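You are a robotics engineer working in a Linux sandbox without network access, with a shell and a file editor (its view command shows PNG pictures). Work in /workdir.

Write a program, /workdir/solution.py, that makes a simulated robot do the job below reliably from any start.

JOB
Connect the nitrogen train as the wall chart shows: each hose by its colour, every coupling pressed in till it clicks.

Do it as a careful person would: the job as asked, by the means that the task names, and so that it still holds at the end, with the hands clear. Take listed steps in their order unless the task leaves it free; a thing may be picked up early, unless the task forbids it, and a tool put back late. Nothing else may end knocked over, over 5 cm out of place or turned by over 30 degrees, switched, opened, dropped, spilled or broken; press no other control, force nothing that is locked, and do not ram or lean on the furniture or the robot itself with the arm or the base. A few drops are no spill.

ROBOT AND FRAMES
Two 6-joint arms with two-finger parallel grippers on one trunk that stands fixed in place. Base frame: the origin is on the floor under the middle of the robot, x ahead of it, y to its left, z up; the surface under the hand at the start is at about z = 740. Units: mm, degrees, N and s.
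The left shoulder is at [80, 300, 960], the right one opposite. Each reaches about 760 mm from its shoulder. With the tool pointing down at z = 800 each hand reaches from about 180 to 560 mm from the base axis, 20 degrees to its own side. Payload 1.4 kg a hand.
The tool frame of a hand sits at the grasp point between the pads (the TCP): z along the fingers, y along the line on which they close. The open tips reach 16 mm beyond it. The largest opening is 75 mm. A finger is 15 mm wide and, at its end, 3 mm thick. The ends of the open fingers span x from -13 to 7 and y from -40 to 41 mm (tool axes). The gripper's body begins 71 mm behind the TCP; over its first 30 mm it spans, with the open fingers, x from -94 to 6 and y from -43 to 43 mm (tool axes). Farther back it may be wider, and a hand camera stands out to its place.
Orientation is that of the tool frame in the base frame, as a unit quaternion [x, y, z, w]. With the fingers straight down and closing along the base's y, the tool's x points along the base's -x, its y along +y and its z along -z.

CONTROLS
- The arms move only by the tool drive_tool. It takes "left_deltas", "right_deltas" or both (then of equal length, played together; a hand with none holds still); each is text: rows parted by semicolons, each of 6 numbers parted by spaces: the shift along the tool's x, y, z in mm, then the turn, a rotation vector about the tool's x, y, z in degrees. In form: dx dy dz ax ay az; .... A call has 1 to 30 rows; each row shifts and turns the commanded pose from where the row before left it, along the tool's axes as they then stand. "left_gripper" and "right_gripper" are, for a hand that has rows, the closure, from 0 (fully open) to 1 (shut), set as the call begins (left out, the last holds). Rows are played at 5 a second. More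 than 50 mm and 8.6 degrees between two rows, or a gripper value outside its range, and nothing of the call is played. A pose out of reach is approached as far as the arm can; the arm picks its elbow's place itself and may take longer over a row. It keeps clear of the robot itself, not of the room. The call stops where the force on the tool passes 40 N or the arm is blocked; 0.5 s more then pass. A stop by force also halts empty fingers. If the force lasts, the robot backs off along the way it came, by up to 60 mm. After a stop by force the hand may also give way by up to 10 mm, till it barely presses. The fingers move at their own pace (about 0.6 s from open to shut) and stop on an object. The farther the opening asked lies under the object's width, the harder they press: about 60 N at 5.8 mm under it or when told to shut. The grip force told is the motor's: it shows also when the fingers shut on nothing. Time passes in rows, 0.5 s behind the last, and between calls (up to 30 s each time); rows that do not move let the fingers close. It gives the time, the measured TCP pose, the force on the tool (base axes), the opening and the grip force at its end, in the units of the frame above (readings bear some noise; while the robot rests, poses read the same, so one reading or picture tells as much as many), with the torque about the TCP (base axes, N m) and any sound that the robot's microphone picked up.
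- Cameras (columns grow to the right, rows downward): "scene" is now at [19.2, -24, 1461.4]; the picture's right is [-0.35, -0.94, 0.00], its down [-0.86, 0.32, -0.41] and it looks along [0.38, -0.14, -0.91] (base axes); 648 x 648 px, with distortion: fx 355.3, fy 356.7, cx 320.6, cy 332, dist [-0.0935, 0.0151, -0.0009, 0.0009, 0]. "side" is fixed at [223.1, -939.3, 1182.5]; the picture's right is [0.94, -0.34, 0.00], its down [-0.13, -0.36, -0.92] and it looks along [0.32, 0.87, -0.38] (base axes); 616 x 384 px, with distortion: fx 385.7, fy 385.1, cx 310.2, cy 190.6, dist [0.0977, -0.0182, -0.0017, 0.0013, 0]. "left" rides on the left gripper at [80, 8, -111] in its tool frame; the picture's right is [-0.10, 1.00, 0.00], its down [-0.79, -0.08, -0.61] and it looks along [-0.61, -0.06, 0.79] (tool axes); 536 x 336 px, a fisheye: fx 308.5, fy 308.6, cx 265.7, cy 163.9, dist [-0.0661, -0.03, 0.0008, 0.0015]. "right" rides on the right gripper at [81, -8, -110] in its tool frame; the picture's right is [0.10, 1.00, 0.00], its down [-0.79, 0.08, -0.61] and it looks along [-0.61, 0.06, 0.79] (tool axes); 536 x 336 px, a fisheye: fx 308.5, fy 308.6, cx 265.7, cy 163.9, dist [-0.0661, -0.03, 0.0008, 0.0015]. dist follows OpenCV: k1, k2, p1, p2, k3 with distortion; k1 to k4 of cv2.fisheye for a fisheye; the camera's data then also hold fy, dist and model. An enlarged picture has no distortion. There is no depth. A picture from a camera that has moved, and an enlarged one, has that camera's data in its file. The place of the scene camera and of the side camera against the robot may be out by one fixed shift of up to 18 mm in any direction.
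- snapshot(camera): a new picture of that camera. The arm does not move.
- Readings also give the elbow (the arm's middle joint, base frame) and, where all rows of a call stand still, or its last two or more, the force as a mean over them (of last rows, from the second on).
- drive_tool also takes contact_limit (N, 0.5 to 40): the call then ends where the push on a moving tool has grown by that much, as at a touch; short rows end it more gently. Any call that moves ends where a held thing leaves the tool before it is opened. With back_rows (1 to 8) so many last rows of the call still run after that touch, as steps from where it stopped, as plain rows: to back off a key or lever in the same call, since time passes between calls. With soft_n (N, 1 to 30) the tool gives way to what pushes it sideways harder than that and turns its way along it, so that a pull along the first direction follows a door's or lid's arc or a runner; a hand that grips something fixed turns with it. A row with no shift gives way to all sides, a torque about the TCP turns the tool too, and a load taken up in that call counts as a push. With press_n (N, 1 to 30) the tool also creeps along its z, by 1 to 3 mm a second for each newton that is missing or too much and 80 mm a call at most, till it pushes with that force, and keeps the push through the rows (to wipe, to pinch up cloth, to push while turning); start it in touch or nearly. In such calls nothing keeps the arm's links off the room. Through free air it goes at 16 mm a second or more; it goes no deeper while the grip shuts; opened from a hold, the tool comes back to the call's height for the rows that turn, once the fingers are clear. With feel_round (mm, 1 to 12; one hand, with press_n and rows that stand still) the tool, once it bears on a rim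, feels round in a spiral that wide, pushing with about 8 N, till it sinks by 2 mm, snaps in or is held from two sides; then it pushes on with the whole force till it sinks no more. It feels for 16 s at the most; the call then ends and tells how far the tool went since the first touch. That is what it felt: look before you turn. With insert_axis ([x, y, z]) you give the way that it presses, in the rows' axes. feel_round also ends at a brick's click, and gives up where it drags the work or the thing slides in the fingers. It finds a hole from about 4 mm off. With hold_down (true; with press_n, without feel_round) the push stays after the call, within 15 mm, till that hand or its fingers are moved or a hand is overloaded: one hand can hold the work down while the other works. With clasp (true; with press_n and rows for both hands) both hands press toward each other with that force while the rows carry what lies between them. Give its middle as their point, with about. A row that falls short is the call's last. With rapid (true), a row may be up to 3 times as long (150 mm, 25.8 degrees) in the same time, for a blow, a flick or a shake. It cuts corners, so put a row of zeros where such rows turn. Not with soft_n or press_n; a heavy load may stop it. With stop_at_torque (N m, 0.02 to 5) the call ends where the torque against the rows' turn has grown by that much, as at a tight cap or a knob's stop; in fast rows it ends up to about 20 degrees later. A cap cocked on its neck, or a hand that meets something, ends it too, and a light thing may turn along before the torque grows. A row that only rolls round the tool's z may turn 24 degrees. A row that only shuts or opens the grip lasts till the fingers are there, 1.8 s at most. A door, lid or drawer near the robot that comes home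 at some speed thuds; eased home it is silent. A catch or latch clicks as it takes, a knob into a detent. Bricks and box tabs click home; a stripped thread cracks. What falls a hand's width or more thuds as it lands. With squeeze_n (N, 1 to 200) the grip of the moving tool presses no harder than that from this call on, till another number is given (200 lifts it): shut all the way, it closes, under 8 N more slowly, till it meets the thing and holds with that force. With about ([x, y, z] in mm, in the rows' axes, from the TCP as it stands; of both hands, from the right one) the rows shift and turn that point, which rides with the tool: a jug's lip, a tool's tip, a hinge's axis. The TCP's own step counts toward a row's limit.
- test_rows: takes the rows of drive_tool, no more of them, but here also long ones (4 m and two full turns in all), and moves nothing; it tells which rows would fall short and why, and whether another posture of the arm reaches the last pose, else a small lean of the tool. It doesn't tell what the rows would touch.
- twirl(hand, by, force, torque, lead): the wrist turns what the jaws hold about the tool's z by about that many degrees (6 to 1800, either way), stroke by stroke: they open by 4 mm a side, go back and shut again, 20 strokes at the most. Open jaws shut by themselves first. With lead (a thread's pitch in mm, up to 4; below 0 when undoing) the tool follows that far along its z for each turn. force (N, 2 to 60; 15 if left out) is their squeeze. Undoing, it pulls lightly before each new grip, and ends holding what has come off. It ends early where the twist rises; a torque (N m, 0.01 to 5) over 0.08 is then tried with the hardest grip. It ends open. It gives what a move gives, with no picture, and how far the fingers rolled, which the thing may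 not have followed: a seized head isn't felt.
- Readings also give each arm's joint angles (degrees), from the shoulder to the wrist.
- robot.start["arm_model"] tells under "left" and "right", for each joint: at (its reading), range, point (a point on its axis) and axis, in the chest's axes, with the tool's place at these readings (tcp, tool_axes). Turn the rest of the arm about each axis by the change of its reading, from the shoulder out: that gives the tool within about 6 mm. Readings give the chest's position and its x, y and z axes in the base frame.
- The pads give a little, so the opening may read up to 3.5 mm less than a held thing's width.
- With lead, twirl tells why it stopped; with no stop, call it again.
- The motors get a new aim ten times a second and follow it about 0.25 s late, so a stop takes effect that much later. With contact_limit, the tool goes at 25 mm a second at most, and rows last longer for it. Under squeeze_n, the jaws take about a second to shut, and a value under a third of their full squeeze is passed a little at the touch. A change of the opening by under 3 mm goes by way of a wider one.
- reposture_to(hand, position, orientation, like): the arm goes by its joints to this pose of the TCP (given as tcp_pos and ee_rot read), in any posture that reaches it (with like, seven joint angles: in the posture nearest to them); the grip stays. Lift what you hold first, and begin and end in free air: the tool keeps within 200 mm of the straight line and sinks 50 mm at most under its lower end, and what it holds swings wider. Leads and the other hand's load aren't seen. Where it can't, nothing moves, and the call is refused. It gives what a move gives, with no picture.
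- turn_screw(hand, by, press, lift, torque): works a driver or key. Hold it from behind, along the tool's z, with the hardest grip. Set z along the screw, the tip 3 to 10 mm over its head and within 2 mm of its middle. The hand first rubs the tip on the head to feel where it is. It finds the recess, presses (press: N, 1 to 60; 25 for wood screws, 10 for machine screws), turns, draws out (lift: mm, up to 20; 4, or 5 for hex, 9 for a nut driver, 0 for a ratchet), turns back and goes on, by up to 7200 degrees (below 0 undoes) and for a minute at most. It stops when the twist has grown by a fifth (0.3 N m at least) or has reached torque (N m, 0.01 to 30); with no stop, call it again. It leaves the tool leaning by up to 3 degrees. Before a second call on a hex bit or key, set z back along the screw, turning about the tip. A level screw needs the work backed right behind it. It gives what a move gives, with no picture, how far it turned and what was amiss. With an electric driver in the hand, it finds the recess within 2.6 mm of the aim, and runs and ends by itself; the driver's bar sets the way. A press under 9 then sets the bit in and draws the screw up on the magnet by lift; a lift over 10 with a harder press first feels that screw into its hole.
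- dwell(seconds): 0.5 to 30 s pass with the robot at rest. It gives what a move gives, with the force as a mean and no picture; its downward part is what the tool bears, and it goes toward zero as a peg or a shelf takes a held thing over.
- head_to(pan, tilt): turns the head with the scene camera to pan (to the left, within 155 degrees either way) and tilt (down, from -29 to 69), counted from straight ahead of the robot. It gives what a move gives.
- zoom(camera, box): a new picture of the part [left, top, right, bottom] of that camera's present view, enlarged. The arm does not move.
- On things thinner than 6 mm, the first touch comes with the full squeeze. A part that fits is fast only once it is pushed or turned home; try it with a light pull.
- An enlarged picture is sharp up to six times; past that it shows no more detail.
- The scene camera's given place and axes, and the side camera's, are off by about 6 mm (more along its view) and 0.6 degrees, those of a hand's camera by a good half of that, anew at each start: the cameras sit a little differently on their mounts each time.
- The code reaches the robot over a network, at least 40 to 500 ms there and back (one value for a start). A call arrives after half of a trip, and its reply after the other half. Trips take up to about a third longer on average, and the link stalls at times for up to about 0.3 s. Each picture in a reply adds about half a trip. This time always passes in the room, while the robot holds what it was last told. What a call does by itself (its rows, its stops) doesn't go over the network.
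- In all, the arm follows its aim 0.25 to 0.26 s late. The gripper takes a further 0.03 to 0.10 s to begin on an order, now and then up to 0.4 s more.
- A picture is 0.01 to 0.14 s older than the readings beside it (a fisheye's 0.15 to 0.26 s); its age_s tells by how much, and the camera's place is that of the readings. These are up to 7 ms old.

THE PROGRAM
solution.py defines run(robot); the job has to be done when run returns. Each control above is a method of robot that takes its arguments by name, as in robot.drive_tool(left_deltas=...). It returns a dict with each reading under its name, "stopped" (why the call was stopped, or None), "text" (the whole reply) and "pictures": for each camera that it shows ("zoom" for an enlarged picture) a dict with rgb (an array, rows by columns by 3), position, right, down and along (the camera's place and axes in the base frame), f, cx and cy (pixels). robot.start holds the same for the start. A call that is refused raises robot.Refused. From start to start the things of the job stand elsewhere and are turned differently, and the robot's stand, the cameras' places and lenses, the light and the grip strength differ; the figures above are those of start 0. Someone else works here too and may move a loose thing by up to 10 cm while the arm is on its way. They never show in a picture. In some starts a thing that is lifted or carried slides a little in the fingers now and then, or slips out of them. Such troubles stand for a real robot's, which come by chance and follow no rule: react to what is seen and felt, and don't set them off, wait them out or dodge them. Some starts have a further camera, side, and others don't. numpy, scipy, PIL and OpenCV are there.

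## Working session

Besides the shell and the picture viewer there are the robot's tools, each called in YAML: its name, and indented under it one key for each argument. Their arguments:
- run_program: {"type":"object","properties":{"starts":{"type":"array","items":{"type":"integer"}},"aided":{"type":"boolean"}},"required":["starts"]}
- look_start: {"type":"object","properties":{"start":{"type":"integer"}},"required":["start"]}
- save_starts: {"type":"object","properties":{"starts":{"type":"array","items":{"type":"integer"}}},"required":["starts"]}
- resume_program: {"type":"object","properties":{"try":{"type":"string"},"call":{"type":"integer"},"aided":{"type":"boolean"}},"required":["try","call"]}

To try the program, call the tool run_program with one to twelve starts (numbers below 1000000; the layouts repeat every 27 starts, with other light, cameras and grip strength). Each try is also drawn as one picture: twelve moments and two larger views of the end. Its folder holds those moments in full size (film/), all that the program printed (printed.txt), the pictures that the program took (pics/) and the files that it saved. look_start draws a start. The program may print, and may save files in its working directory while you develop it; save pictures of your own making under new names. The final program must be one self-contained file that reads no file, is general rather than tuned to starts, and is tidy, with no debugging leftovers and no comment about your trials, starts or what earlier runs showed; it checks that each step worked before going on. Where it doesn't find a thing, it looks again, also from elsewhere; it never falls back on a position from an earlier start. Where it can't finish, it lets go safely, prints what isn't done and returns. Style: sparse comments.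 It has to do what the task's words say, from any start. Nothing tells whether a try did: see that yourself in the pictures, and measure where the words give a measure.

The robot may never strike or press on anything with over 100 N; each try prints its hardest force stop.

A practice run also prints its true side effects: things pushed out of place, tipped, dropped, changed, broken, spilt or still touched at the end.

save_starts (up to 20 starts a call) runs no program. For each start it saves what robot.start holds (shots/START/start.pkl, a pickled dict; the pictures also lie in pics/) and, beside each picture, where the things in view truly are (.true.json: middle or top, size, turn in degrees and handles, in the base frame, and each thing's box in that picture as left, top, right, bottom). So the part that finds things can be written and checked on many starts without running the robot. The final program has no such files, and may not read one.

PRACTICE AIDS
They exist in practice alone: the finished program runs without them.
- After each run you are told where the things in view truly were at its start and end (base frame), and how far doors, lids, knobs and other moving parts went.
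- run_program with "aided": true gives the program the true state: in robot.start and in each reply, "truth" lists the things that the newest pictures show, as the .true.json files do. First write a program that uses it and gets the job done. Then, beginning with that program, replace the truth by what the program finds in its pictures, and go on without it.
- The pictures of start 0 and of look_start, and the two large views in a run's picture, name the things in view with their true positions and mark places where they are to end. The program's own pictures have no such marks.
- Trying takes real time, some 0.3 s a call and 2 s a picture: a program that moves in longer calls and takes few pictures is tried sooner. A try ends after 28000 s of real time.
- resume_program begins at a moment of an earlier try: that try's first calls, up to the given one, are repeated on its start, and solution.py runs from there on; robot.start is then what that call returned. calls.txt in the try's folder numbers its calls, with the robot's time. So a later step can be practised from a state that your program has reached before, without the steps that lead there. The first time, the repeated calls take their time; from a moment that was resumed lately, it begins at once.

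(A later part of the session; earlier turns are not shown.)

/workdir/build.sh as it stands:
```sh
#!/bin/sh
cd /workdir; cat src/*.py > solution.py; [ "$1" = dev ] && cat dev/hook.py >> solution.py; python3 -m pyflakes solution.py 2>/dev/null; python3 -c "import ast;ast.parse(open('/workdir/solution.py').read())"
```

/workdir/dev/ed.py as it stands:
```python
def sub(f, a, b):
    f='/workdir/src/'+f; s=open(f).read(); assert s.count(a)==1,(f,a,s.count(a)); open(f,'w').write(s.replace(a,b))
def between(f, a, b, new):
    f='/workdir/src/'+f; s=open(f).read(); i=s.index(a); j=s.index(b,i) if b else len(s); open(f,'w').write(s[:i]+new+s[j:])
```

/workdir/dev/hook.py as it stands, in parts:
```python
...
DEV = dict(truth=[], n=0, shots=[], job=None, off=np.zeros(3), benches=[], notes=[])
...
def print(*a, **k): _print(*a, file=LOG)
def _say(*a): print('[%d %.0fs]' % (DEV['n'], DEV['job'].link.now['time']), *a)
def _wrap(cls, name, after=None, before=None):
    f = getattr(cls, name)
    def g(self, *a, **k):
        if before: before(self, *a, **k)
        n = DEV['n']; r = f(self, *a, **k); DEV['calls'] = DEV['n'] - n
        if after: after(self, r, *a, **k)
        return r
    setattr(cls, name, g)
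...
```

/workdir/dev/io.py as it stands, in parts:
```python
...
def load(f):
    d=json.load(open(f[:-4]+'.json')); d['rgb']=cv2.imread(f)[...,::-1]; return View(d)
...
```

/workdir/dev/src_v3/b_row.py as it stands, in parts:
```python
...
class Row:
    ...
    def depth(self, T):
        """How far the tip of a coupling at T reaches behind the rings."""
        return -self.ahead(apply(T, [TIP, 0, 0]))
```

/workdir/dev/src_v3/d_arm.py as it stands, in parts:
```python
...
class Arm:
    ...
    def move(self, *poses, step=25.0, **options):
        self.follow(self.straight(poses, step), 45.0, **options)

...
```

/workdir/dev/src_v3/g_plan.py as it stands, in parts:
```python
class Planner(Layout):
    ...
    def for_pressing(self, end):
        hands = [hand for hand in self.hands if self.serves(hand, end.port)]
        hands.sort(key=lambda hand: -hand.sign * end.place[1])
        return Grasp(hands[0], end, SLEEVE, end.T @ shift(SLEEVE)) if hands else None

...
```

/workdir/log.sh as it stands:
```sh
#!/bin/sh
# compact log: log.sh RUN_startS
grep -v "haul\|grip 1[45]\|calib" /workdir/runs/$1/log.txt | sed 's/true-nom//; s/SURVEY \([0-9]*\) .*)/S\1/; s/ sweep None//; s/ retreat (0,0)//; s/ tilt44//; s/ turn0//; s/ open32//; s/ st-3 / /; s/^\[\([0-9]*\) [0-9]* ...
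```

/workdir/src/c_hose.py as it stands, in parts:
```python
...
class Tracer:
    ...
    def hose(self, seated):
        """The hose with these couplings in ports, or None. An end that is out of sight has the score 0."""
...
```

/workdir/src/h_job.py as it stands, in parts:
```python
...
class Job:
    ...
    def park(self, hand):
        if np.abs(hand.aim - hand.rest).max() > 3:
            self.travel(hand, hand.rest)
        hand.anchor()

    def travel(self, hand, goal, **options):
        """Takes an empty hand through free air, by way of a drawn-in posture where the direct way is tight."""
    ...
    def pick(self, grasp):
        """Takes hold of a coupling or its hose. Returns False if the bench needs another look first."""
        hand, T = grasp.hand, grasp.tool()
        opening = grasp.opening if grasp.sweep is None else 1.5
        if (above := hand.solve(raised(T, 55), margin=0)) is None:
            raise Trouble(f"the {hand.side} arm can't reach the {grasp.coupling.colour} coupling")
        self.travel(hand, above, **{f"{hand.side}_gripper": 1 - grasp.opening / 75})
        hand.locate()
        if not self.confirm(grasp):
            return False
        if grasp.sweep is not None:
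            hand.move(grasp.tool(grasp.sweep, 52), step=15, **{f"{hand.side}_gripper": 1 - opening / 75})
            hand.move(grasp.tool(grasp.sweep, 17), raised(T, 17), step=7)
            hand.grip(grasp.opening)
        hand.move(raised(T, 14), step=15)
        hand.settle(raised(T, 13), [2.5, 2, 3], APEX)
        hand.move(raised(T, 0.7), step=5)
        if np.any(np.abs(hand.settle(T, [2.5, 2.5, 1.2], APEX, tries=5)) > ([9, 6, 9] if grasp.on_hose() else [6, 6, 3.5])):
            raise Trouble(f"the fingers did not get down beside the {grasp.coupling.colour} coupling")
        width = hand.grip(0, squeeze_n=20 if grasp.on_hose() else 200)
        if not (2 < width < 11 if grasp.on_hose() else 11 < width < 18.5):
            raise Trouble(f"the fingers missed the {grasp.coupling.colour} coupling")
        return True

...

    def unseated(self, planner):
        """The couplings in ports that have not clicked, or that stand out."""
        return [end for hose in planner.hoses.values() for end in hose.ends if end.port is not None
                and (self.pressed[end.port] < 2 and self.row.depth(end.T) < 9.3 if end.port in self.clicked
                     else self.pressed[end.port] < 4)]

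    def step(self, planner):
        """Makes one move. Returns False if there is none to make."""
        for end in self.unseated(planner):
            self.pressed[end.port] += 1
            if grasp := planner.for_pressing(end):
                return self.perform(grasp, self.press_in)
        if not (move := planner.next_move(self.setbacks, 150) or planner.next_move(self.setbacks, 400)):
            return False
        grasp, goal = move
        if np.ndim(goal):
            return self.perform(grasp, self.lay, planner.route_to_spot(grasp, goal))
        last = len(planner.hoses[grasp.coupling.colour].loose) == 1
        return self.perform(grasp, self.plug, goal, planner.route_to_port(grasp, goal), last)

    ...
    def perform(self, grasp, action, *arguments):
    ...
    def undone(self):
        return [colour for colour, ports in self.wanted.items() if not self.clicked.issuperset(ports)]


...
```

View /workdir/v/s.png

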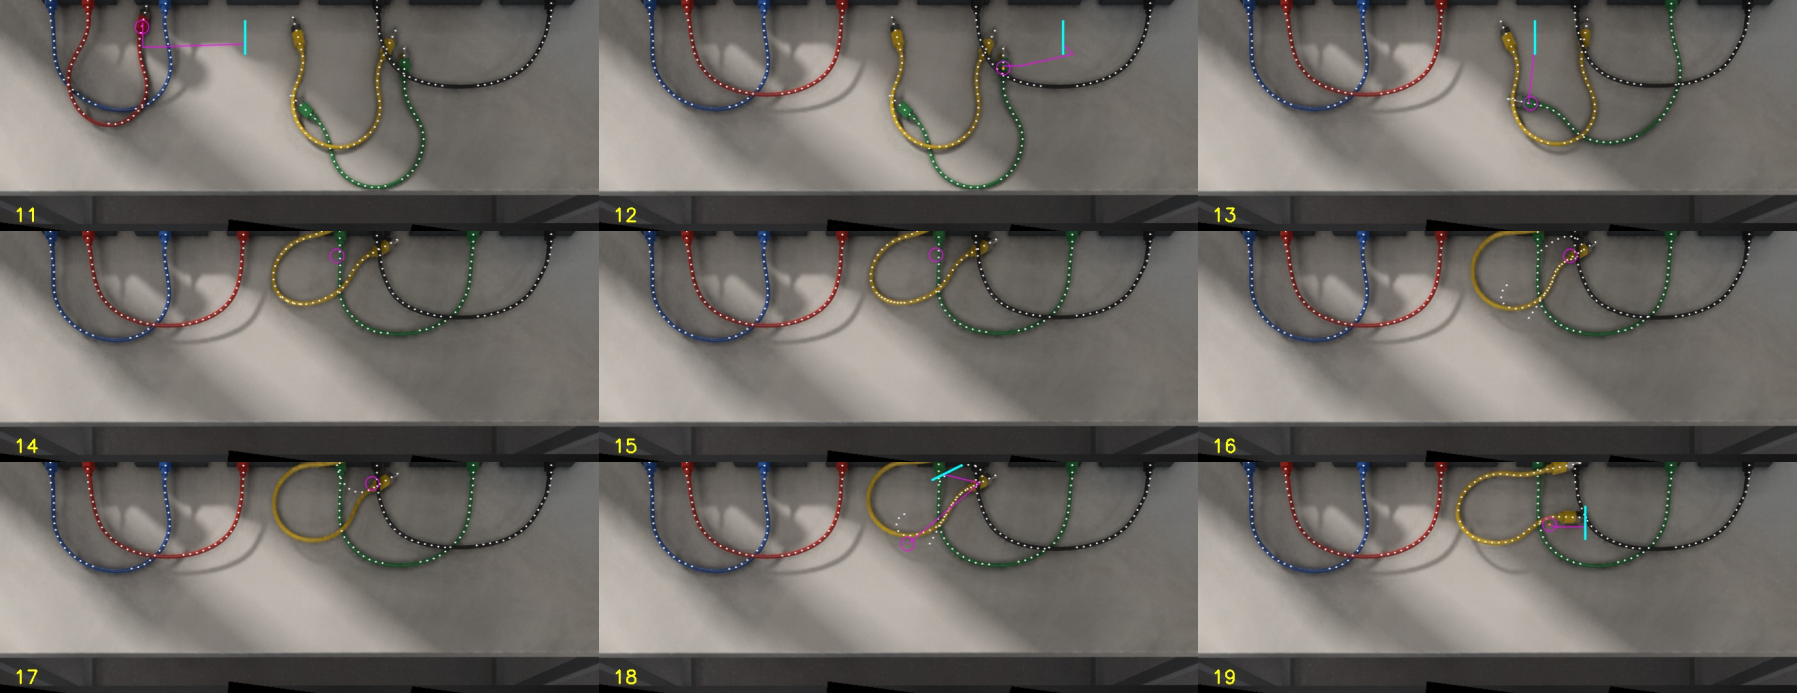

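```bash
cd /workdir; cat > /tmp/e.py <<'E'
exec(open('/workdir/dev/ed.py').read())
between('h_job.py','    def unseated(self, planner):','        if not (move := planner.next_move','''    def presses(self, end):
        """How often a coupling in a port is to be pressed. All get a last press, since a tug can draw one back."""
        if end.port not in self.clicked:
            return 4
        return 0 if self.undone() else 3 if self.row.depth(end.T) < 9.3 else 1

    def step(self, planner):
        """Presses couplings home or makes one move. Returns False if there is nothing to do."""
        seated = sorted((end for hose in planner.hoses.values() for end in hose.ends if end.port is not None),
                        key=lambda end: end.port)
        if grasps := [grasp for end in seated
                      if self.pressed[end.port] < self.presses(end) and (grasp := planner.for_pressing(end))]:
            for grasp in grasps:
                self.pressed[grasp.coupling.port] += 1
                self.perform(grasp, self.press_in)
            return True
''')
sub('h_job.py','''        self.travel(hand, above, **{f"{hand.side}_gripper": 1 - grasp.opening / 75})
''','''        self.park(next(other for other in self.hands if other is not hand))
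        self.travel(hand, above, **{f"{hand.side}_gripper": 1 - grasp.opening / 75})
''')
E
python3 /tmp/e.py; cat >> dev/hook.py <<'E'
def _depths(self, p):
    if not self.undone() and DEV['truth']:
        T = [t for t in DEV['truth'] if 'coupling' in t['name']]
        _say('TRUE', ' '.join('%.0f' % t['centre'][0] for t in sorted(T, key=lambda t: -t['centre'][1])))
_wrap(Job, 'survey', _depths)
E
sed -n '/def press_in/,/def work/p' src/h_job.py; grep -n "def before" -A6 src/b_row.py; grep -n "def depth" -A4 src/b_row.py
```

```text
    def press_in(self, grasp):
        """Presses home a coupling that sticks in its port."""
        port = grasp.coupling.port
        insertion = Insertion(grasp.hand, grasp.held(), port)
        insertion.offset = insertion.off_axis()
        self.link.sounds.clear()
        insertion.press_home(3, PUSHES[:1] if port in self.clicked else PUSHES)
        if self.link.heard("snap", "click"):
            self.clicked.add(port)

    def release(self, hand, opening):
        with suppress(Trouble):
            hand.aim_here()
        with suppress(Trouble):
            hand.grip(opening)
        with suppress(Trouble):
            T = hand.tool()
            hand.move(nudged(T, np.r_[max(0, PORT_Z + 65 - T[2, 3]) * UP - 12 * self.row.inward, 0, 0, 0]), step=15)

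    def presses(self, end):
        """How often a coupling in a port is to be pressed. All get a last press, since a tug can draw one back."""
        if end.port not in self.clicked:
            return 4
        return 0 if self.undone() else 3 if self.row.depth(end.T) < 9.3 else 1

    def step(self, planner):
        """Presses couplings home or makes one move. Returns False if there is nothing to do."""
        seated = sorted((end for hose in planner.hoses.values() for end in hose.ends if end.port is not None),
                        key=lambda end: end.port)
        if grasps := [grasp for end in seated
                      if self.pressed[end.port] < self.presses(end) and (grasp := planner.for_pressing(end))]:
            for grasp in grasps:
                self.pressed[grasp.coupling.port] += 1
                self.perform(grasp, self.press_in)
            return True
        if not (move := planner.next_move(self.setbacks, 150) or planner.next_move(self.setbacks, 400)):
            return False
        grasp, goal = move
        if np.ndim(goal):
            return self.perform(grasp, self.lay, planner.route_to_spot(grasp, goal))
        last = len(planner.hoses[grasp.coupling.colour].loose) == 1
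        return self.perform(grasp, self.plug, goal, planner.route_to_port(grasp, goal), last)

    def lay(self, grasp, route):
        self.carry(grasp, route)
        self.setbacks[grasp.coupling.colour] += 0.5

    def perform(self, grasp, action, *arguments):
        try:
            if not self.pick(grasp):
                return True
            action(grasp, *arguments)
        except Trouble as trouble:
            print(f"{trouble}; trying again")
            self.setbacks[grasp.coupling.colour] += 1
            self.tried.append(grasp)
        self.release(grasp.hand, grasp.opening)
        return True

    def work(self):
82:    def before(self, port, ahead, up=0.0, aside=0.0):
83-        """A coupling's pose on a port's axis, its tip so far ahead of the ring."""
84-        return level(self.ports[port] - (TIP + ahead) * self.inward + up * UP + aside * self.left, self.yaw)
85-
86-    def depth(self, T):
87-        """How far the tip of a coupling at T reaches behind the rings."""
88-        return -self.ahead(apply(T, [TIP, 0, 0]))
86:    def depth(self, T):
87-        """How far the tip of a coupling at T reaches behind the rings."""
88-        return -self.ahead(apply(T, [TIP, 0, 0]))
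```

```bash
cd /workdir; ./build.sh dev
```

```text
(no output)
```

run_program:
  starts: [378,379,380,381,382,383,384,385,386,387,388,389]
  aided: true

```text
start 378: the program ran to its end; ended at 639 s after 430 calls; force stops 0; side effects: none; picture: runs/039_start378/film.png
truly, at the start (base frame, mm): blue hose middle [230.0, 51.0, 743.0]; blue coupling middle [332.0, 77.0, 747.0], turned -90.0 degrees; blue coupling middle [332.0, 27.0, 747.0], turned -89.0 degrees; red hose middle [329.0, 166.0, 743.0]; red coupling middle [434.0, 165.0, 747.0], turned -105.0 degrees; red coupling middle [421.0, 116.0, 747.0], turned -105.0 degrees; yellow hose middle [261.0, -318.0, 743.0]; yellow coupling middle [346.0, -256.0, 747.0], turned -68.0 degrees; yellow coupling middle [364.0, -303.0, 747.0], turned -68.0 degrees; green hose middle [301.0, -46.0, 743.0]; green coupling middle [404.0, -68.0, 747.0], turned -116.0 degrees; green coupling middle [381.0, -113.0, 747.0], turned -116.0 degrees; black hose middle [287.0, -476.0, 743.0]; black coupling middle [366.0, -407.0, 747.0], turned -63.0 degrees; black coupling middle [389.0, -452.0, 747.0], turned -62.0 degrees
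truly, at the end (base frame, mm): blue hose middle [350.0, 133.0, 765.0]; blue coupling middle [448.0, 213.0, 782.0], turned -90.0 degrees; blue coupling middle [448.0, 53.0, 781.0], turned -91.0 degrees; red hose middle [357.0, 53.0, 769.0]; red coupling middle [448.0, 161.0, 782.0], turned -89.0 degrees; red coupling middle [448.0, -56.0, 782.0], turned -91.0 degrees; yellow hose middle [357.0, -218.0, 768.0]; yellow coupling middle [448.0, -109.0, 782.0], turned -89.0 degrees; yellow coupling middle [448.0, -326.0, 782.0], turned -91.0 degrees; green hose middle [353.0, -284.0, 765.0]; green coupling middle [448.0, -192.0, 782.0], turned -90.0 degrees; green coupling middle [448.0, -378.0, 782.0], turned -90.0 degrees; black hose middle [361.0, -366.0, 771.0]; black coupling middle [448.0, -244.0, 782.0], turned -88.0 degrees; black coupling middle [448.0, -487.0, 782.0], turned -91.0 degrees; funnel middle [-60.0, 690.0, 962.0], turned -160.0 degrees
clicked 10 setbacks {'blue': 0.5} steps 21 real 1267

start 379: the program ran to its end; ended at 706 s after 499 calls; force stops 0; side effects: none; picture: runs/039_start379/film.png
truly, at the start (base frame, mm): blue hose middle [350.0, 27.0, 745.0]; blue coupling middle [427.0, 89.0, 747.0], turned -67.0 degrees; blue coupling middle [457.0, 52.0, 748.0], turned -66.0 degrees; red hose middle [377.0, 196.0, 743.0]; red coupling middle [457.0, 264.0, 747.0], turned -64.0 degrees; red coupling middle [479.0, 220.0, 747.0], turned -63.0 degrees; yellow hose middle [317.0, -224.0, 743.0]; yellow coupling middle [419.0, -212.0, 747.0], turned -98.0 degrees; yellow coupling middle [418.0, -262.0, 747.0], turned -99.0 degrees; green hose middle [354.0, 9.0, 745.0]; green coupling middle [463.0, -26.0, 747.0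], turned -117.0 degrees; green coupling middle [412.0, -75.0, 747.0], turned -129.0 degrees; black hose middle [343.0, -354.0, 743.0]; black coupling middle [452.0, -347.0, 747.0], turned -98.0 degrees; black coupling middle [436.0, -394.0, 747.0], turned -99.0 degrees
truly, at the end (base frame, mm): blue hose middle [400.0, 233.0, 764.0]; blue coupling middle [498.0, 313.0, 782.0], turned -90.0 degrees; blue coupling middle [498.0, 153.0, 781.0], turned -90.0 degrees; red hose middle [407.0, 153.0, 768.0]; red coupling middle [498.0, 261.0, 782.0], turned -89.0 degrees; red coupling middle [498.0, 44.0, 782.0], turned -91.0 degrees; yellow hose middle [407.0, -124.0, 766.0]; yellow coupling middle [498.0, -9.0, 782.0], turned -88.0 degrees; yellow coupling middle [498.0, -226.0, 782.0], turned -91.0 degrees; green hose middle [408.0, -170.0, 766.0]; green coupling middle [499.0, -91.0, 782.0], turned -90.0 degrees; green coupling middle [498.0, -278.0, 782.0], turned -91.0 degrees; black hose middle [412.0, -265.0, 771.0]; black coupling middle [498.0, -144.0, 782.0], turned -89.0 degrees; black coupling middle [498.0, -387.0, 782.0], turned -91.0 degrees; funnel middle [-10.0, 790.0, 962.0], turned -160.0 degrees
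clicked 10 setbacks {'blue': 0.5, 'red': 0.5, 'green': 1.5} steps 24 real 1414

start 380: the program ran to its end; ended at 735 s after 465 calls; force stops 0; side effects: none; picture: runs/039_start380/film.png
truly, at the start (base frame, mm): blue hose middle [327.0, 83.0, 745.0]; blue coupling middle [396.0, 156.0, 747.0], turned -58.0 degrees; blue coupling middle [428.0, 121.0, 748.0], turned -57.0 degrees; red hose middle [303.0, 301.0, 743.0]; red coupling middle [408.0, 306.0, 747.0], turned -101.0 degrees; red coupling middle [399.0, 257.0, 747.0], turned -101.0 degrees; yellow hose middle [363.0, -130.0, 743.0]; yellow coupling middle [461.0, -90.0, 747.0], turned -82.0 degrees; yellow coupling middle [468.0, -140.0, 747.0], turned -82.0 degrees; green hose middle [327.0, 68.0, 745.0]; green coupling middle [447.0, 36.0, 747.0], turned -115.0 degrees; green coupling middle [349.0, -47.0, 747.0], turned -153.0 degrees; black hose middle [243.0, -331.0, 743.0]; black coupling middle [334.0, -280.0, 747.0], turned -74.0 degrees; black coupling middle [348.0, -328.0, 747.0], turned -74.0 degrees
truly, at the end (base frame, mm): blue hose middle [400.0, 283.0, 764.0]; blue coupling middle [498.0, 363.0, 782.0], turned -90.0 degrees; blue coupling middle [498.0, 203.0, 782.0], turned -90.0 degrees; red hose middle [407.0, 203.0, 769.0]; red coupling middle [498.0, 311.0, 782.0], turned -90.0 degrees; red coupling middle [498.0, 94.0, 782.0], turned -91.0 degrees; yellow hose middle [407.0, -69.0, 766.0]; yellow coupling middle [498.0, 41.0, 782.0], turned -88.0 degrees; yellow coupling middle [498.0, -176.0, 782.0], turned -91.0 degrees; green hose middle [403.0, -135.0, 763.0]; green coupling middle [498.0, -42.0, 782.0], turned -89.0 degrees; green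 coupling middle [498.0, -228.0, 782.0], turned -91.0 degrees; black hose middle [411.0, -216.0, 771.0]; black coupling middle [498.0, -94.0, 782.0], turned -88.0 degrees; black coupling middle [498.0, -337.0, 782.0], turned -91.0 degrees
clicked 10 setbacks {'blue': 0.5, 'green': 0.5} steps 22 real 1390

start 381: the program ran to its end; ended at 767 s after 545 calls; force stops 0; side effects: none; picture: runs/039_start381/film.png
truly, at the start (base frame, mm): blue hose middle [305.0, 141.0, 743.0]; blue coupling middle [405.0, 113.0, 747.0], turned -120.0 degrees; blue coupling middle [381.0, 69.0, 747.0], turned -120.0 degrees; red hose middle [378.0, 168.0, 748.0]; red coupling middle [485.0, 167.0, 747.0], turned -99.0 degrees; red coupling middle [477.0, 118.0, 747.0], turned -99.0 degrees; yellow hose middle [266.0, -275.0, 743.0]; yellow coupling middle [366.0, -244.0, 747.0], turned -87.0 degrees; yellow coupling middle [369.0, -294.0, 747.0], turned -87.0 degrees; green hose middle [350.0, 2.0, 743.0]; green coupling middle [455.0, -1.0, 747.0], turned -106.0 degrees; green coupling middle [441.0, -50.0, 747.0], turned -106.0 degrees; black hose middle [269.0, -393.0, 743.0]; black coupling middle [373.0, -382.0, 747.0], turned -98.0 degrees; black coupling middle [367.0, -432.0, 747.0], turned -98.0 degrees
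truly, at the end (base frame, mm): blue hose middle [399.0, 182.0, 768.0]; blue coupling middle [498.0, 263.0, 782.0], turned -90.0 degrees; blue coupling middle [498.0, 103.0, 782.0], turned -91.0 degrees; red hose middle [404.0, 105.0, 770.0]; red coupling middle [498.0, 211.0, 782.0], turned -90.0 degrees; red coupling middle [498.0, -6.0, 782.0], turned -90.0 degrees; yellow hose middle [407.0, -169.0, 766.0]; yellow coupling middle [498.0, -59.0, 782.0], turned -88.0 degrees; yellow coupling middle [498.0, -276.0, 782.0], turned -91.0 degrees; green hose middle [403.0, -235.0, 762.0]; green coupling middle [498.0, -142.0, 782.0], turned -89.0 degrees; green coupling middle [498.0, -328.0, 782.0], turned -91.0 degrees; black hose middle [411.0, -316.0, 771.0]; black coupling middle [498.0, -194.0, 782.0], turned -88.0 degrees; black coupling middle [498.0, -437.0, 782.0], turned -91.0 degrees; funnel middle [-10.0, 740.0, 962.0], turned -160.0 degrees
clicked 10 setbacks {'blue': 0.5} steps 21 real 1491

start 382: the program ran to its end; ended at 751 s after 535 calls; force stops 0; side effects: none; picture: runs/039_start382/film.png
truly, at the start (base frame, mm): blue hose middle [260.0, 145.0, 745.0]; blue coupling middle [333.0, 218.0, 747.0], turned -61.0 degrees; blue coupling middle [370.0, 166.0, 747.0], turned -69.0 degrees; red hose middle [298.0, 308.0, 743.0]; red coupling middle [384.0, 368.0, 747.0], turned -69.0 degrees; red coupling middle [402.0, 321.0, 747.0], turned -69.0 degrees; yellow hose middle [333.0, -121.0, 743.0]; yellow coupling middle [437.0, -139.0, 747.0], turned -114.0 degrees; yellow coupling middle [417.0, -185.0, 747.0], turned -114.0 degrees; green hose middle [241.0, 110.0, 745.0]; green coupling middle [334.0, 57.0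, 748.0], turned -131.0 degrees; green coupling middle [300.0, 29.0, 747.0], turned -129.0 degrees; black hose middle [282.0, -317.0, 743.0]; black coupling middle [383.0, -289.0, 747.0], turned -89.0 degrees; black coupling middle [384.0, -339.0, 747.0], turned -89.0 degrees
truly, at the end (base frame, mm): blue hose middle [358.0, 256.0, 763.0]; blue coupling middle [448.0, 363.0, 782.0], turned -89.0 degrees; blue coupling middle [448.0, 202.0, 781.0], turned -89.0 degrees; red hose middle [358.0, 213.0, 766.0]; red coupling middle [448.0, 311.0, 782.0], turned -90.0 degrees; red coupling middle [448.0, 94.0, 782.0], turned -92.0 degrees; yellow hose middle [357.0, -69.0, 767.0]; yellow coupling middle [448.0, 41.0, 782.0], turned -89.0 degrees; yellow coupling middle [448.0, -176.0, 782.0], turned -90.0 degrees; green hose middle [353.0, -135.0, 764.0]; green coupling middle [448.0, -42.0, 782.0], turned -89.0 degrees; green coupling middle [448.0, -228.0, 782.0], turned -91.0 degrees; black hose middle [361.0, -216.0, 771.0]; black coupling middle [448.0, -94.0, 782.0], turned -88.0 degrees; black coupling middle [448.0, -337.0, 782.0], turned -91.0 degrees
clicked 10 setbacks {'green': 1.0, 'yellow': 0.5, 'red': 0.5} steps 24 real 1469

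start 383: the program ran to its end; ended at 656 s after 479 calls; force stops 0; side effects: none; picture: runs/039_start383/film.png
truly, at the start (base frame, mm): blue hose middle [391.0, 27.0, 743.0]; blue coupling middle [483.0, 76.0, 747.0], turned -76.0 degrees; blue coupling middle [495.0, 27.0, 747.0], turned -76.0 degrees; red hose middle [370.0, 266.0, 743.0]; red coupling middle [465.0, 222.0, 747.0], turned -129.0 degrees; red coupling middle [433.0, 183.0, 747.0], turned -129.0 degrees; yellow hose middle [430.0, -153.0, 749.0]; yellow coupling middle [534.0, -183.0, 747.0], turned -125.0 degrees; yellow coupling middle [505.0, -224.0, 747.0], turned -125.0 degrees; green hose middle [381.0, -140.0, 743.0]; green coupling middle [454.0, -65.0, 747.0], turned -58.0 degrees; green coupling middle [481.0, -107.0, 747.0], turned -58.0 degrees; black hose middle [420.0, -291.0, 743.0]; black coupling middle [524.0, -278.0, 747.0], turned -97.0 degrees; black coupling middle [518.0, -327.0, 747.0], turned -97.0 degrees
truly, at the end (base frame, mm): blue hose middle [458.0, 159.0, 765.0]; blue coupling middle [548.0, 263.0, 782.0], turned -88.0 degrees; blue coupling middle [548.0, 102.0, 782.0], turned -90.0 degrees; red hose middle [457.0, 111.0, 766.0]; red coupling middle [548.0, 211.0, 782.0], turned -90.0 degrees; red coupling middle [548.0, -6.0, 782.0], turned -91.0 degrees; yellow hose middle [456.0, -171.0, 766.0]; yellow coupling middle [548.0, -59.0, 782.0], turned -89.0 degrees; yellow coupling middle [548.0, -276.0, 782.0], turned -91.0 degrees; green hose middle [461.0, -256.0, 771.0]; green coupling middle [548.0, -142.0, 782.0], turned -89.0 degrees; green coupling middle [548.0, -328.0, 782.0], turned -90.0 degrees; black hose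 middle [462.0, -307.0, 768.0]; black coupling middle [548.0, -194.0, 782.0], turned -89.0 degrees; black coupling middle [548.0, -437.0, 782.0], turned -92.0 degrees
clicked 10 setbacks {'blue': 0.5, 'green': 0.5} steps 22 real 1364

start 384: the program ran to its end; ended at 798 s after 554 calls; force stops 0; side effects: none; picture: runs/039_start384/film.png
truly, at the start (base frame, mm): blue hose middle [335.0, 160.0, 751.0]; blue coupling middle [425.0, 221.0, 747.0], turned -69.0 degrees; blue coupling middle [443.0, 174.0, 747.0], turned -69.0 degrees; red hose middle [318.0, 322.0, 743.0]; red coupling middle [399.0, 389.0, 747.0], turned -64.0 degrees; red coupling middle [420.0, 344.0, 747.0], turned -64.0 degrees; yellow hose middle [240.0, -107.0, 745.0]; yellow coupling middle [339.0, -62.0, 747.0], turned -77.0 degrees; yellow coupling middle [339.0, -111.0, 748.0], turned -78.0 degrees; green hose middle [263.0, 145.0, 743.0]; green coupling middle [364.0, 115.0, 747.0], turned -121.0 degrees; green coupling middle [338.0, 72.0, 747.0], turned -121.0 degrees; black hose middle [297.0, -179.0, 743.0]; black coupling middle [393.0, -220.0, 747.0], turned -127.0 degrees; black coupling middle [363.0, -260.0, 747.0], turned -127.0 degrees
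truly, at the end (base frame, mm): blue hose middle [396.0, 332.0, 773.0]; blue coupling middle [498.0, 413.0, 782.0], turned -90.0 degrees; blue coupling middle [498.0, 253.0, 782.0], turned -90.0 degrees; red hose middle [407.0, 253.0, 768.0]; red coupling middle [498.0, 361.0, 782.0], turned -89.0 degrees; red coupling middle [498.0, 144.0, 782.0], turned -91.0 degrees; yellow hose middle [407.0, -17.0, 767.0]; yellow coupling middle [498.0, 91.0, 782.0], turned -89.0 degrees; yellow coupling middle [498.0, -126.0, 782.0], turned -91.0 degrees; green hose middle [403.0, -85.0, 763.0]; green coupling middle [498.0, 8.0, 782.0], turned -89.0 degrees; green coupling middle [498.0, -178.0, 782.0], turned -91.0 degrees; black hose middle [411.0, -166.0, 771.0]; black coupling middle [498.0, -44.0, 782.0], turned -88.0 degrees; black coupling middle [498.0, -287.0, 782.0], turned -91.0 degrees
clicked 10 setbacks {'green': 2.5} steps 23 real 1608

start 385: the program ran to its end; ended at 834 s after 548 calls; force stops 1, the hardest at 44 N; side effects: none; picture: runs/039_start385/film.png
truly, at the start (base frame, mm): blue hose middle [259.0, 55.0, 743.0]; blue coupling middle [325.0, 136.0, 747.0], turned -53.0 degrees; blue coupling middle [355.0, 96.0, 747.0], turned -53.0 degrees; red hose middle [279.0, 330.0, 743.0]; red coupling middle [380.0, 304.0, 747.0], turned -118.0 degrees; red coupling middle [356.0, 260.0, 747.0], turned -118.0 degrees; yellow hose middle [232.0, -233.0, 747.0]; yellow coupling middle [306.0, -173.0, 747.0], turned -68.0 degrees; yellow coupling middle [343.0, -206.0, 748.0], turned -67.0 degrees; green hose middle [304.0, -50.0, 743.0]; green coupling middle [379.0, 22.0, 747.0], turned -60.0 degrees; green coupling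 middle [405.0, -21.0, 747.0], turned -60.0 degrees; black hose middle [229.0, -264.0, 743.0]; black coupling middle [334.0, -283.0, 747.0], turned -114.0 degrees; black coupling middle [308.0, -330.0, 747.0], turned -114.0 degrees
truly, at the end (base frame, mm): blue hose middle [358.0, 208.0, 764.0]; blue coupling middle [448.0, 313.0, 782.0], turned -88.0 degrees; blue coupling middle [448.0, 152.0, 782.0], turned -89.0 degrees; red hose middle [358.0, 162.0, 766.0]; red coupling middle [448.0, 261.0, 782.0], turned -89.0 degrees; red coupling middle [448.0, 44.0, 782.0], turned -92.0 degrees; yellow hose middle [357.0, -121.0, 770.0]; yellow coupling middle [448.0, -9.0, 782.0], turned -89.0 degrees; yellow coupling middle [448.0, -226.0, 782.0], turned -91.0 degrees; green hose middle [359.0, -202.0, 769.0]; green coupling middle [448.0, -92.0, 782.0], turned -88.0 degrees; green coupling middle [448.0, -279.0, 782.0], turned -90.0 degrees; black hose middle [362.0, -254.0, 773.0]; black coupling middle [448.0, -144.0, 782.0], turned -89.0 degrees; black coupling middle [448.0, -387.0, 782.0], turned -93.0 degrees; funnel middle [-60.0, 790.0, 962.0], turned -160.0 degrees
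clicked 10 setbacks {'green': 1, 'blue': 1.5, 'yellow': 0.5, 'black': 1} steps 24 real 1655

start 386: the program ran to its end; ended at 672 s after 481 calls; force stops 0; side effects: none; picture: runs/039_start386/film.png
truly, at the start (base frame, mm): blue hose middle [304.0, 76.0, 744.0]; blue coupling middle [402.0, 114.0, 747.0], turned -76.0 degrees; blue coupling middle [366.0, 129.0, 748.0], turned -39.0 degrees; red hose middle [265.0, 263.0, 743.0]; red coupling middle [368.0, 242.0, 747.0], turned -116.0 degrees; red coupling middle [346.0, 197.0, 747.0], turned -116.0 degrees; yellow hose middle [237.0, -177.0, 743.0]; yellow coupling middle [341.0, -193.0, 747.0], turned -112.0 degrees; yellow coupling middle [324.0, -225.0, 747.0], turned -103.0 degrees; green hose middle [354.0, -87.0, 744.0]; green coupling middle [402.0, 15.0, 748.0], turned -38.0 degrees; green coupling middle [442.0, -36.0, 747.0], turned -42.0 degrees; black hose middle [333.0, -307.0, 743.0]; black coupling middle [437.0, -318.0, 747.0], turned -110.0 degrees; black coupling middle [420.0, -365.0, 747.0], turned -109.0 degrees
truly, at the end (base frame, mm): blue hose middle [351.0, 233.0, 764.0]; blue coupling middle [448.0, 313.0, 782.0], turned -90.0 degrees; blue coupling middle [448.0, 153.0, 782.0], turned -90.0 degrees; red hose middle [357.0, 153.0, 768.0]; red coupling middle [448.0, 261.0, 782.0], turned -89.0 degrees; red coupling middle [448.0, 44.0, 782.0], turned -92.0 degrees; yellow hose middle [357.0, -118.0, 769.0]; yellow coupling middle [448.0, -9.0, 782.0], turned -90.0 degrees; yellow coupling middle [448.0, -226.0, 782.0], turned -90.0 degrees; green hose middle [353.0, -183.0, 765.0]; green coupling middle [448.0, -92.0, 781.0], turned -89.0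 degrees; green coupling middle [448.0, -278.0, 782.0], turned -91.0 degrees; black hose middle [361.0, -266.0, 771.0]; black coupling middle [448.0, -144.0, 782.0], turned -88.0 degrees; black coupling middle [448.0, -387.0, 782.0], turned -91.0 degrees; funnel middle [-60.0, 790.0, 962.0], turned -160.0 degrees
clicked 10 setbacks {'green': 0.5, 'blue': 0.5, 'yellow': 0.5} steps 23 real 1389

start 387: the program ran to its end; ended at 821 s after 474 calls; force stops 0; side effects: none; picture: runs/039_start387/film.png
truly, at the start (base frame, mm): blue hose middle [275.0, 72.0, 743.0]; blue coupling middle [370.0, 116.0, 747.0], turned -79.0 degrees; blue coupling middle [379.0, 67.0, 747.0], turned -79.0 degrees; red hose middle [314.0, 279.0, 743.0]; red coupling middle [414.0, 249.0, 747.0], turned -120.0 degrees; red coupling middle [389.0, 206.0, 747.0], turned -120.0 degrees; yellow hose middle [290.0, -274.0, 743.0]; yellow coupling middle [389.0, -238.0, 747.0], turned -83.0 degrees; yellow coupling middle [394.0, -287.0, 747.0], turned -83.0 degrees; green hose middle [256.0, -53.0, 743.0]; green coupling middle [361.0, -48.0, 747.0], turned -101.0 degrees; green coupling middle [351.0, -97.0, 747.0], turned -101.0 degrees; black hose middle [232.0, -432.0, 743.0]; black coupling middle [322.0, -379.0, 747.0], turned -73.0 degrees; black coupling middle [337.0, -426.0, 747.0], turned -73.0 degrees
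truly, at the end (base frame, mm): blue hose middle [351.0, 177.0, 765.0]; blue coupling middle [448.0, 263.0, 781.0], turned -88.0 degrees; blue coupling middle [448.0, 103.0, 782.0], turned -90.0 degrees; red hose middle [357.0, 102.0, 766.0]; red coupling middle [448.0, 211.0, 782.0], turned -89.0 degrees; red coupling middle [448.0, -6.0, 782.0], turned -90.0 degrees; yellow hose middle [357.0, -168.0, 767.0]; yellow coupling middle [448.0, -59.0, 782.0], turned -89.0 degrees; yellow coupling middle [448.0, -276.0, 782.0], turned -91.0 degrees; green hose middle [353.0, -234.0, 763.0]; green coupling middle [448.0, -142.0, 782.0], turned -90.0 degrees; green coupling middle [448.0, -328.0, 782.0], turned -90.0 degrees; black hose middle [361.0, -315.0, 771.0]; black coupling middle [448.0, -194.0, 782.0], turned -90.0 degrees; black coupling middle [448.0, -437.0, 782.0], turned -92.0 degrees
clicked 10 setbacks {'blue': 0.5} steps 21 real 1483

start 388: the program ran to its end; ended at 709 s after 486 calls; force stops 0; side effects: none; picture: runs/039_start388/film.png
truly, at the start (base frame, mm): blue hose middle [332.0, -6.0, 743.0]; blue coupling middle [403.0, 71.0, 747.0], turned -57.0 degrees; blue coupling middle [431.0, 29.0, 747.0], turned -57.0 degrees; red hose middle [268.0, 170.0, 743.0]; red coupling middle [368.0, 200.0, 747.0], turned -87.0 degrees; red coupling middle [371.0, 150.0, 747.0], turned -87.0 degrees; yellow hose middle [235.0, -234.0, 743.0]; yellow coupling middle [333.0, -272.0, 747.0], turned -125.0 degrees; yellow coupling middle [304.0, -313.0, 747.0], turned -125.0 degrees; green hose middle [295.0, -216.0, 749.0]; green coupling middle [382.0, -150.0, 747.0], turned -66.0 degrees; green coupling middle [403.0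, -196.0, 747.0], turned -66.0 degrees; black hose middle [312.0, -479.0, 743.0]; black coupling middle [411.0, -442.0, 747.0], turned -83.0 degrees; black coupling middle [416.0, -492.0, 747.0], turned -83.0 degrees
truly, at the end (base frame, mm): blue hose middle [358.0, 110.0, 766.0]; blue coupling middle [448.0, 213.0, 782.0], turned -89.0 degrees; blue coupling middle [448.0, 52.0, 782.0], turned -90.0 degrees; red hose middle [357.0, 61.0, 767.0]; red coupling middle [448.0, 161.0, 782.0], turned -89.0 degrees; red coupling middle [448.0, -56.0, 782.0], turned -91.0 degrees; yellow hose middle [356.0, -217.0, 768.0]; yellow coupling middle [448.0, -109.0, 782.0], turned -89.0 degrees; yellow coupling middle [448.0, -326.0, 782.0], turned -91.0 degrees; green hose middle [350.0, -285.0, 764.0]; green coupling middle [448.0, -192.0, 782.0], turned -90.0 degrees; green coupling middle [448.0, -378.0, 782.0], turned -90.0 degrees; black hose middle [361.0, -366.0, 772.0]; black coupling middle [448.0, -244.0, 782.0], turned -88.0 degrees; black coupling middle [448.0, -487.0, 782.0], turned -91.0 degrees; funnel middle [-60.0, 690.0, 962.0], turned -160.0 degrees
clicked 10 setbacks {'green': 1, 'blue': 0.5} steps 22 real 1367

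start 389: the program ran to its end; ended at 750 s after 486 calls; force stops 0; side effects: none; picture: runs/039_start389/film.png
truly, at the start (base frame, mm): blue hose middle [365.0, -2.0, 743.0]; blue coupling middle [464.0, 31.0, 747.0], turned -86.0 degrees; blue coupling middle [468.0, -19.0, 747.0], turned -86.0 degrees; red hose middle [430.0, 249.0, 743.0]; red coupling middle [524.0, 296.0, 747.0], turned -77.0 degrees; red coupling middle [535.0, 247.0, 747.0], turned -77.0 degrees; yellow hose middle [339.0, -293.0, 743.0]; yellow coupling middle [437.0, -257.0, 747.0], turned -84.0 degrees; yellow coupling middle [443.0, -307.0, 747.0], turned -84.0 degrees; green hose middle [422.0, -142.0, 743.0]; green coupling middle [520.0, -106.0, 747.0], turned -83.0 degrees; green coupling middle [526.0, -155.0, 747.0], turned -83.0 degrees; black hose middle [401.0, -409.0, 743.0]; black coupling middle [506.0, -415.0, 747.0], turned -107.0 degrees; black coupling middle [491.0, -463.0, 747.0], turned -107.0 degrees
truly, at the end (base frame, mm): blue hose middle [450.0, 179.0, 766.0]; blue coupling middle [548.0, 263.0, 782.0], turned -90.0 degrees; blue coupling middle [548.0, 103.0, 782.0], turned -90.0 degrees; red hose middle [457.0, 103.0, 766.0]; red coupling middle [548.0, 211.0, 782.0], turned -89.0 degrees; red coupling middle [548.0, -6.0, 782.0], turned -91.0 degrees; yellow hose middle [457.0, -167.0, 768.0]; yellow coupling middle [548.0, -59.0, 782.0], turned -89.0 degrees; yellow coupling middle [548.0, -276.0, 782.0], turned -91.0 degrees; green hose middle [453.0, -234.0, 764.0]; green coupling middle [548.0, -142.0, 782.0], turned -89.0 degrees; green coupling middle [548.0, -328.0, 782.0], turned -91.0 degrees; black hose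 middle [461.0, -316.0, 771.0]; black coupling middle [548.0, -194.0, 782.0], turned -89.0 degrees; black coupling middle [548.0, -437.0, 782.0], turned -91.0 degrees; funnel middle [40.0, 740.0, 962.0], turned -160.0 degrees
clicked 10 setbacks {'yellow': 1, 'black': 0.5} steps 22 real 1466
```

```bash
cd /workdir; for d in runs/039_*; do echo $(basename $d) $(grep TRUE $d/log.txt | cut -d' ' -f4- | tr '\n' '|'); done; grep -h "pressed" runs/039_*/log.txt | awk '{print $4}' | sed 's/21N://' | sort -n | awk '{a[NR]=$1} END{print NR, a[1],a[int(NR*.1)],a[int(NR/2)],a[int(NR*.9)],a[NR]}'; grep -h "pressed" runs/039_*/log.txt | grep -v "\[\]"; grep -H " ! " runs/039_*/log.txt | cut -c1-220; ./log.sh 039_start385 200 | grep -B4 -A4 "force"; ./log.sh 039_start379 140 | tail -32
```

```text
039_start378 448 448 448 448 448 448 448 448 448 448|448 448 448 448 448 448 448 448 448 448|
039_start379 498 498 498 498 498 498 498 498 498 498|498 498 498 498 498 499 498 498 498 498|
039_start380 498 498 498 498 498 498 498 498 498 498|498 498 498 498 498 498 498 498 498 498|
039_start381 498 498 498 497 498 498 498 498 498 498|498 498 498 498 498 498 498 498 498 498|
039_start382 448 448 448 448 448 448 448 448 448 448|448 448 448 448 448 448 448 448 448 448|
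039_start383 548 548 548 548 548 548 547 548 548 548|548 548 548 548 548 548 548 548 548 548|
039_start384 498 498 498 498 498 498 498 498 498 498|498 498 498 498 498 498 498 498 498 498|
039_start385 448 448 448 448 448 448 448 448 448 448|448 448 448 448 448 448 448 448 448 448|
039_start386 448 448 448 447 448 448 448 448 448 447|448 448 448 448 448 448 448 448 448 448|
039_start387 448 448 448 448 448 448 448 448 448 448|448 448 448 448 448 448 448 448 448 448|
039_start388 448 448 448 448 448 448 448 448 448 448|448 448 448 448 448 448 448 448 448 448|
039_start389 548 548 547 548 548 548 548 548 548 548|548 548 548 548 548 548 548 548 548 548|
119 9.2 10.3 11.8 13.4 14.8
runs/039_start379/log.txt:[192 266s]   ! None stopped in row 1 (right hand): the held thing left the tool; the commanded pose is now the measured one []
runs/039_start384/log.txt:[358 508s]   ! None stopped in row 2 (right hand): the held thing left the tool; the commanded pose is now the measured one []
runs/039_start385/log.txt:[140 208s]   ! None stopped in row 1 (right hand): the held thing left the tool; the commanded pose is now the measured one []
runs/039_start385/log.txt:[541 826s]   ! None stopped in row 9 (right hand): the force on the tool passed its limit at 44 N (the readings are from after the stop); the commanded pose is now the measured one []
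runs/039_start388/log.txt:[105 150s]   ! None stopped in row 1 (right hand): the held thing left the tool; the commanded pose is now the measured one []
runs/039_start389/log.txt:[108 161s]   ! None stopped in row 1 (right hand): the held thing left the tool; the commanded pose is now the measured one []
529 PRESS right green(19,-566,0) open30 cost0 route 0
535    pressed 21N:11.3 []
537 PRESS right black(18,-675,0) open30 cost0 route 0
540    settle 0 [12.5 -3.5 31.7] load [ 0.1  1.4 -0.1  0.   0.2  0.1]
541   ! None stopped in row 9 (right hand): the force on the tool passed its limit at 44 N (the readings are from after the stop); the commanded pose is now the measured one []
the right arm: stopped in row 9 (right hand): the force on the tool passed its limit at 44 N (the readings are from after the stop); the commanded pose is now the measured one; trying again
548 SURVEY 16  1:12.0 3:12.0 4:12.0 7:12.5 5:11.5 8:12.0 0:12.0 2:12.0 6:12.0 9:13.0 
548 TRUE 448 448 448 448 448 448 448 448 448 448
Done: every coupling has clicked into the port that the chart names.
548 clicked 10 setbacks {'green': 1, 'blue': 1.5, 'yellow': 0.5, 'black': 1} steps 24 real 1655
338 S13 1:12.0 3:11.5 4:12.5 7:12.0 5:12.0 8:11.5 6:13.0 9:12.5 
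338 PLUG left blue(137,-219,4) st-6 cost7 sweep (0,0) retreat (-27,0) 0 False route 6
368    probe 0 0.9,0.6 -> 0.0,0.5 3N:3.1 12N:10.0 21N:13.5 pull 0.6  [ 3.8 -1.   0. ] yaw -0 pitch 0 SNAP
374 S14 1:12.0 3:11.5 4:12.5 7:12.0 5:12.0 8:11.5 0:12.0 6:12.5 9:12.5 
374 PLUG left blue(67,-92,-36) cost-4 2 True route 4
397    probe 2 0.7,0.6 -> 2.2,0.8 3N:2.2 12N:8.2 21N:11.2 pull 0.5  [ 3.5 -2.  -1.1] yaw -1 pitch -0 SNAP
403 SURVEY 15  1:12.0 3:11.5 4:12.5 7:12.0 5:12.0 8:11.5 0:12.0 2:11.0 6:12.5 9:12.5 
403 TRUE 498 498 498 498 498 498 498 498 498 498
403 PRESS left blue(18,26,0) open30 cost0 route 0
409    pressed 21N:12.1 []
411 PRESS left red(18,-26,0) open30 cost0 route 0
417    pressed 21N:10.5 []
419 PRESS left blue(20,-135,0) open30 cost0 route 0
426    pressed 21N:11.4 []
428 PRESS left red(19,-244,0) open30 cost0 route 0
437    pressed 21N:9.2 []
439 PRESS right yellow(18,-296,0) open30 cost0 route 0
447    pressed 21N:13.2 []
449 PRESS right green(18,-379,0) open30 cost0 route 0
459    pressed 21N:13.4 []
462 PRESS right black(18,-431,0) open30 cost0 route 0
468    pressed 21N:12.6 []
470 PRESS right yellow(18,-514,0) open30 cost0 route 0
476    pressed 21N:12.2 []
478 PRESS right green(19,-566,0) open30 cost0 route 0
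485    pressed 21N:11.6 []
487 PRESS right black(18,-675,0) open30 cost0 route 0
493    pressed 21N:12.9 []
499 SURVEY 16  1:12.0 3:11.5 4:12.0 7:12.0 5:12.0 8:11.5 0:12.0 2:11.5 6:12.5 9:12.5 
499 TRUE 498 498 498 498 498 499 498 498 498 498
Done: every coupling has clicked into the port that the chart names.
499 clicked 10 setbacks {'blue': 0.5, 'red': 0.5, 'green': 1.5} steps 24 real 1414
```

```bash
cd /workdir; sed -n 533,548p runs/039_start385/calls.txt; grep -n "^\[5[23][0-9] \|^\[54" runs/039_start385/log.txt | cut -c1-170; ls runs/039_start385/pics | tail -14; ls runs/039_start385/film; python3 - <<'E'
import pickle,numpy as np
np.set_printoptions(precision=1,suppress=True,linewidth=200)
S=pickle.load(open('/workdir/runs/039_start385/states.pkl','rb'))
for n in range(529,545):
    h=S[n]['hands'][1]; print(n,h['aim'],h['load'],round(h['pull'],1),h['local'],h['errors'][:12] if n in(536,537,538,539,540) else '')
E
```

```text
533 811.8 s drive_tool
534 813.3 s drive_tool
535 817.6 s drive_tool
536 819.1 s drive_tool
537 820.6 s drive_tool
538 822.0 s drive_tool
539 822.2 s snapshot
540 823.6 s drive_tool
541 826.1 s drive_tool
542 827.5 s drive_tool
543 828.6 s drive_tool
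544 831.5 s drive_tool
545 832.4 s reposture_to
546 832.6 s zoom
547 833.0 s zoom
548 833.3 s zoom
98:[521 795s] PRESS right yellow(18,-514,0) st-3 tilt44 turn0 open30 cost0 sweep None retreat (0,0) route 0
99:[526 800s]    grip 15.1 miss [-0.6 -0.4 -0.2] true-nom [2.9 2.7 0.1] yaw -1 pitch -1
100:[527 805s]    pressed 21N:12.5 []
101:[529 808s] PRESS right green(19,-566,0) st-3 tilt44 turn0 open30 cost0 sweep None retreat (0,0) route 0
102:[534 813s]    grip 15.1 miss [-0.5 -0.8  0.1] true-nom [ 4.3  2.6 -1. ] yaw 1 pitch -2
103:[535 818s]    pressed 21N:11.3 []
104:[537 821s] PRESS right black(18,-675,0) st-3 tilt44 turn0 open30 cost0 sweep None retreat (0,0) route 0
105:[540 824s]    settle 0 [12.5 -3.5 31.7] load [ 0.1  1.4 -0.1  0.   0.2  0.1]
106:[541 826s]   ! None stopped in row 9 (right hand): the force on the tool passed its limit at 44 N (the readings are from after the stop); the commanded pose is now th
108:[548 832s] SURVEY 16  1:12.0 3:12.0 4:12.0 7:12.5 5:11.5 8:12.0 0:12.0 2:12.0 6:12.0 9:13.0 
109:[548 832s] TRUE 448 448 448 448 448 448 448 448 448 448
111:[548 832s] clicked 10 setbacks {'green': 1, 'blue': 1.5, 'yellow': 0.5, 'black': 1} steps 24 real 1655
567_right.json
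567_right.png
576_right.json
576_right.png
584_right.json
584_right.png
592_right.json
592_right.png
600_zoom.json
600_zoom.png
601_zoom.json
601_zoom.png
602_zoom.json
602_zoom.png
00_0s.png
01_31s.png
02_67s.png
03_100s.png
04_149s.png
05_211s.png
06_265s.png
07_369s.png
08_506s.png
09_635s.png
10_745s.png
11_834s.png
529 [ 13.4   8.2 137.5  -6.9  98.   11.4] [ 0.1 -0.2 -0.1  0.1  0.   0.1] 0.8 [0. 0. 0. 0. 0. 0.] 
530 [  3.2   9.9 136.6  -8.3  90.6   3.7] [ 0.1 -0.  -0.3 -0.3  0.   0.1] 0.3 [0. 0. 0. 0. 0. 0.] 
531 [  3.2   9.9 136.6  -8.3  90.6   3.7] [ 0.1 -0.  -0.3 -0.3  0.   0.1] 0.3 [0. 0. 0. 0. 0. 0.] 
532 [  3.8  18.  140.6 -19.8  91.2   4.5] [ 0.1 -0.  -0.1 -0.3  0.   0.2] 0.2 [0. 0. 0. 0. 0. 0.] 
533 [  3.6  20.9 141.4 -23.3  90.6   4.3] [ 0.1 -0.  -0.1 -0.3 -0.1  0.2] 0.3 [0. 0. 0. 0. 0. 0.] 
534 [  3.6  20.9 141.4 -23.3  90.6   4.3] [ 0.1 -0.  -0.1 -0.3 -0.1  0.2] 0.3 [0. 0. 0. 0. 0. 0.] 
535 [  3.3  20.5 140.7 -22.9  90.8   4. ] [0. 0. 0. 0. 0. 0.] 0.3 [0. 0. 0. 0. 0. 0.] 
536 [  3.3  20.5 140.7 -22.9  90.8   4. ] [0. 0. 0. 0. 0. 0.] 0.3 [0. 0. 0. 0. 0. 0.] [-0.8 -0.1 -0.7 -1.9  1.2 -1.6 -6.9 -1.8 -3.9 -2.4  1.3 -3.9]
537 [  3.8   6.7 139.4  -7.8  91.4   4.2] [ 0.   0.  -0.4  0.   0.   0. ] 0.4 [0. 0. 0. 0. 0. 0.] [-0.8 -0.1 -0.7 -1.9  1.2 -1.6 -6.9 -1.8 -3.9 -2.4  1.3 -3.9]
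538 [-17.1  12.9 132.4  -5.1  76.7 -11.2] [ 0.   0.  -0.4  0.   0.   0. ] 0.4 [0. 0. 0. 0. 0. 0.] [-0.8 -0.1 -0.7 -1.9  1.2 -1.6 -6.9 -1.8 -3.9 -2.4  1.3 -3.9]
539 [-17.1  12.9 132.4  -5.1  76.7 -11.2] [ 0.   0.  -0.4  0.   0.   0. ] 0.4 [0. 0. 0. 0. 0. 0.] [-0.8 -0.1 -0.7 -1.9  1.2 -1.6 -6.9 -1.8 -3.9 -2.4  1.3 -3.9]
540 [-16.5  20.4 136.5 -16.6  77.2 -10.3] [ 0.1  1.4 -0.1  0.   0.2  0.1] 13.8 [0. 0. 0. 0. 0. 0.] [-0.8 -0.1 -0.7 -1.9  1.2 -1.6 -6.9 -1.8 -3.9 -2.4  1.3 -3.9]
541 [-17.3  15.7 137.5 -18.5  75.7 -11. ] [0. 0. 0. 0. 0. 0.] 0.0 [0. 0. 0. 0. 0. 0.] 
542 [-17.3  15.7 137.5 -18.5  75.7 -11. ] [0. 0. 0. 0. 0. 0.] 0.0 [0. 0. 0. 0. 0. 0.] 
543 [-18.3  10.5 139.7 -15.1  74.7 -11.9] [-0.2 -1.1  0.1  0.2 -0.5 -0.1] 3.7 [0. 0. 0. 0. 0. 0.] 
544 [-46.5  -6.  100.7  79.9  89.8   1. ] [0. 0. 0. 0. 0. 0.] 0.0 [0. 0. 0. 0. 0. 0.] 
```

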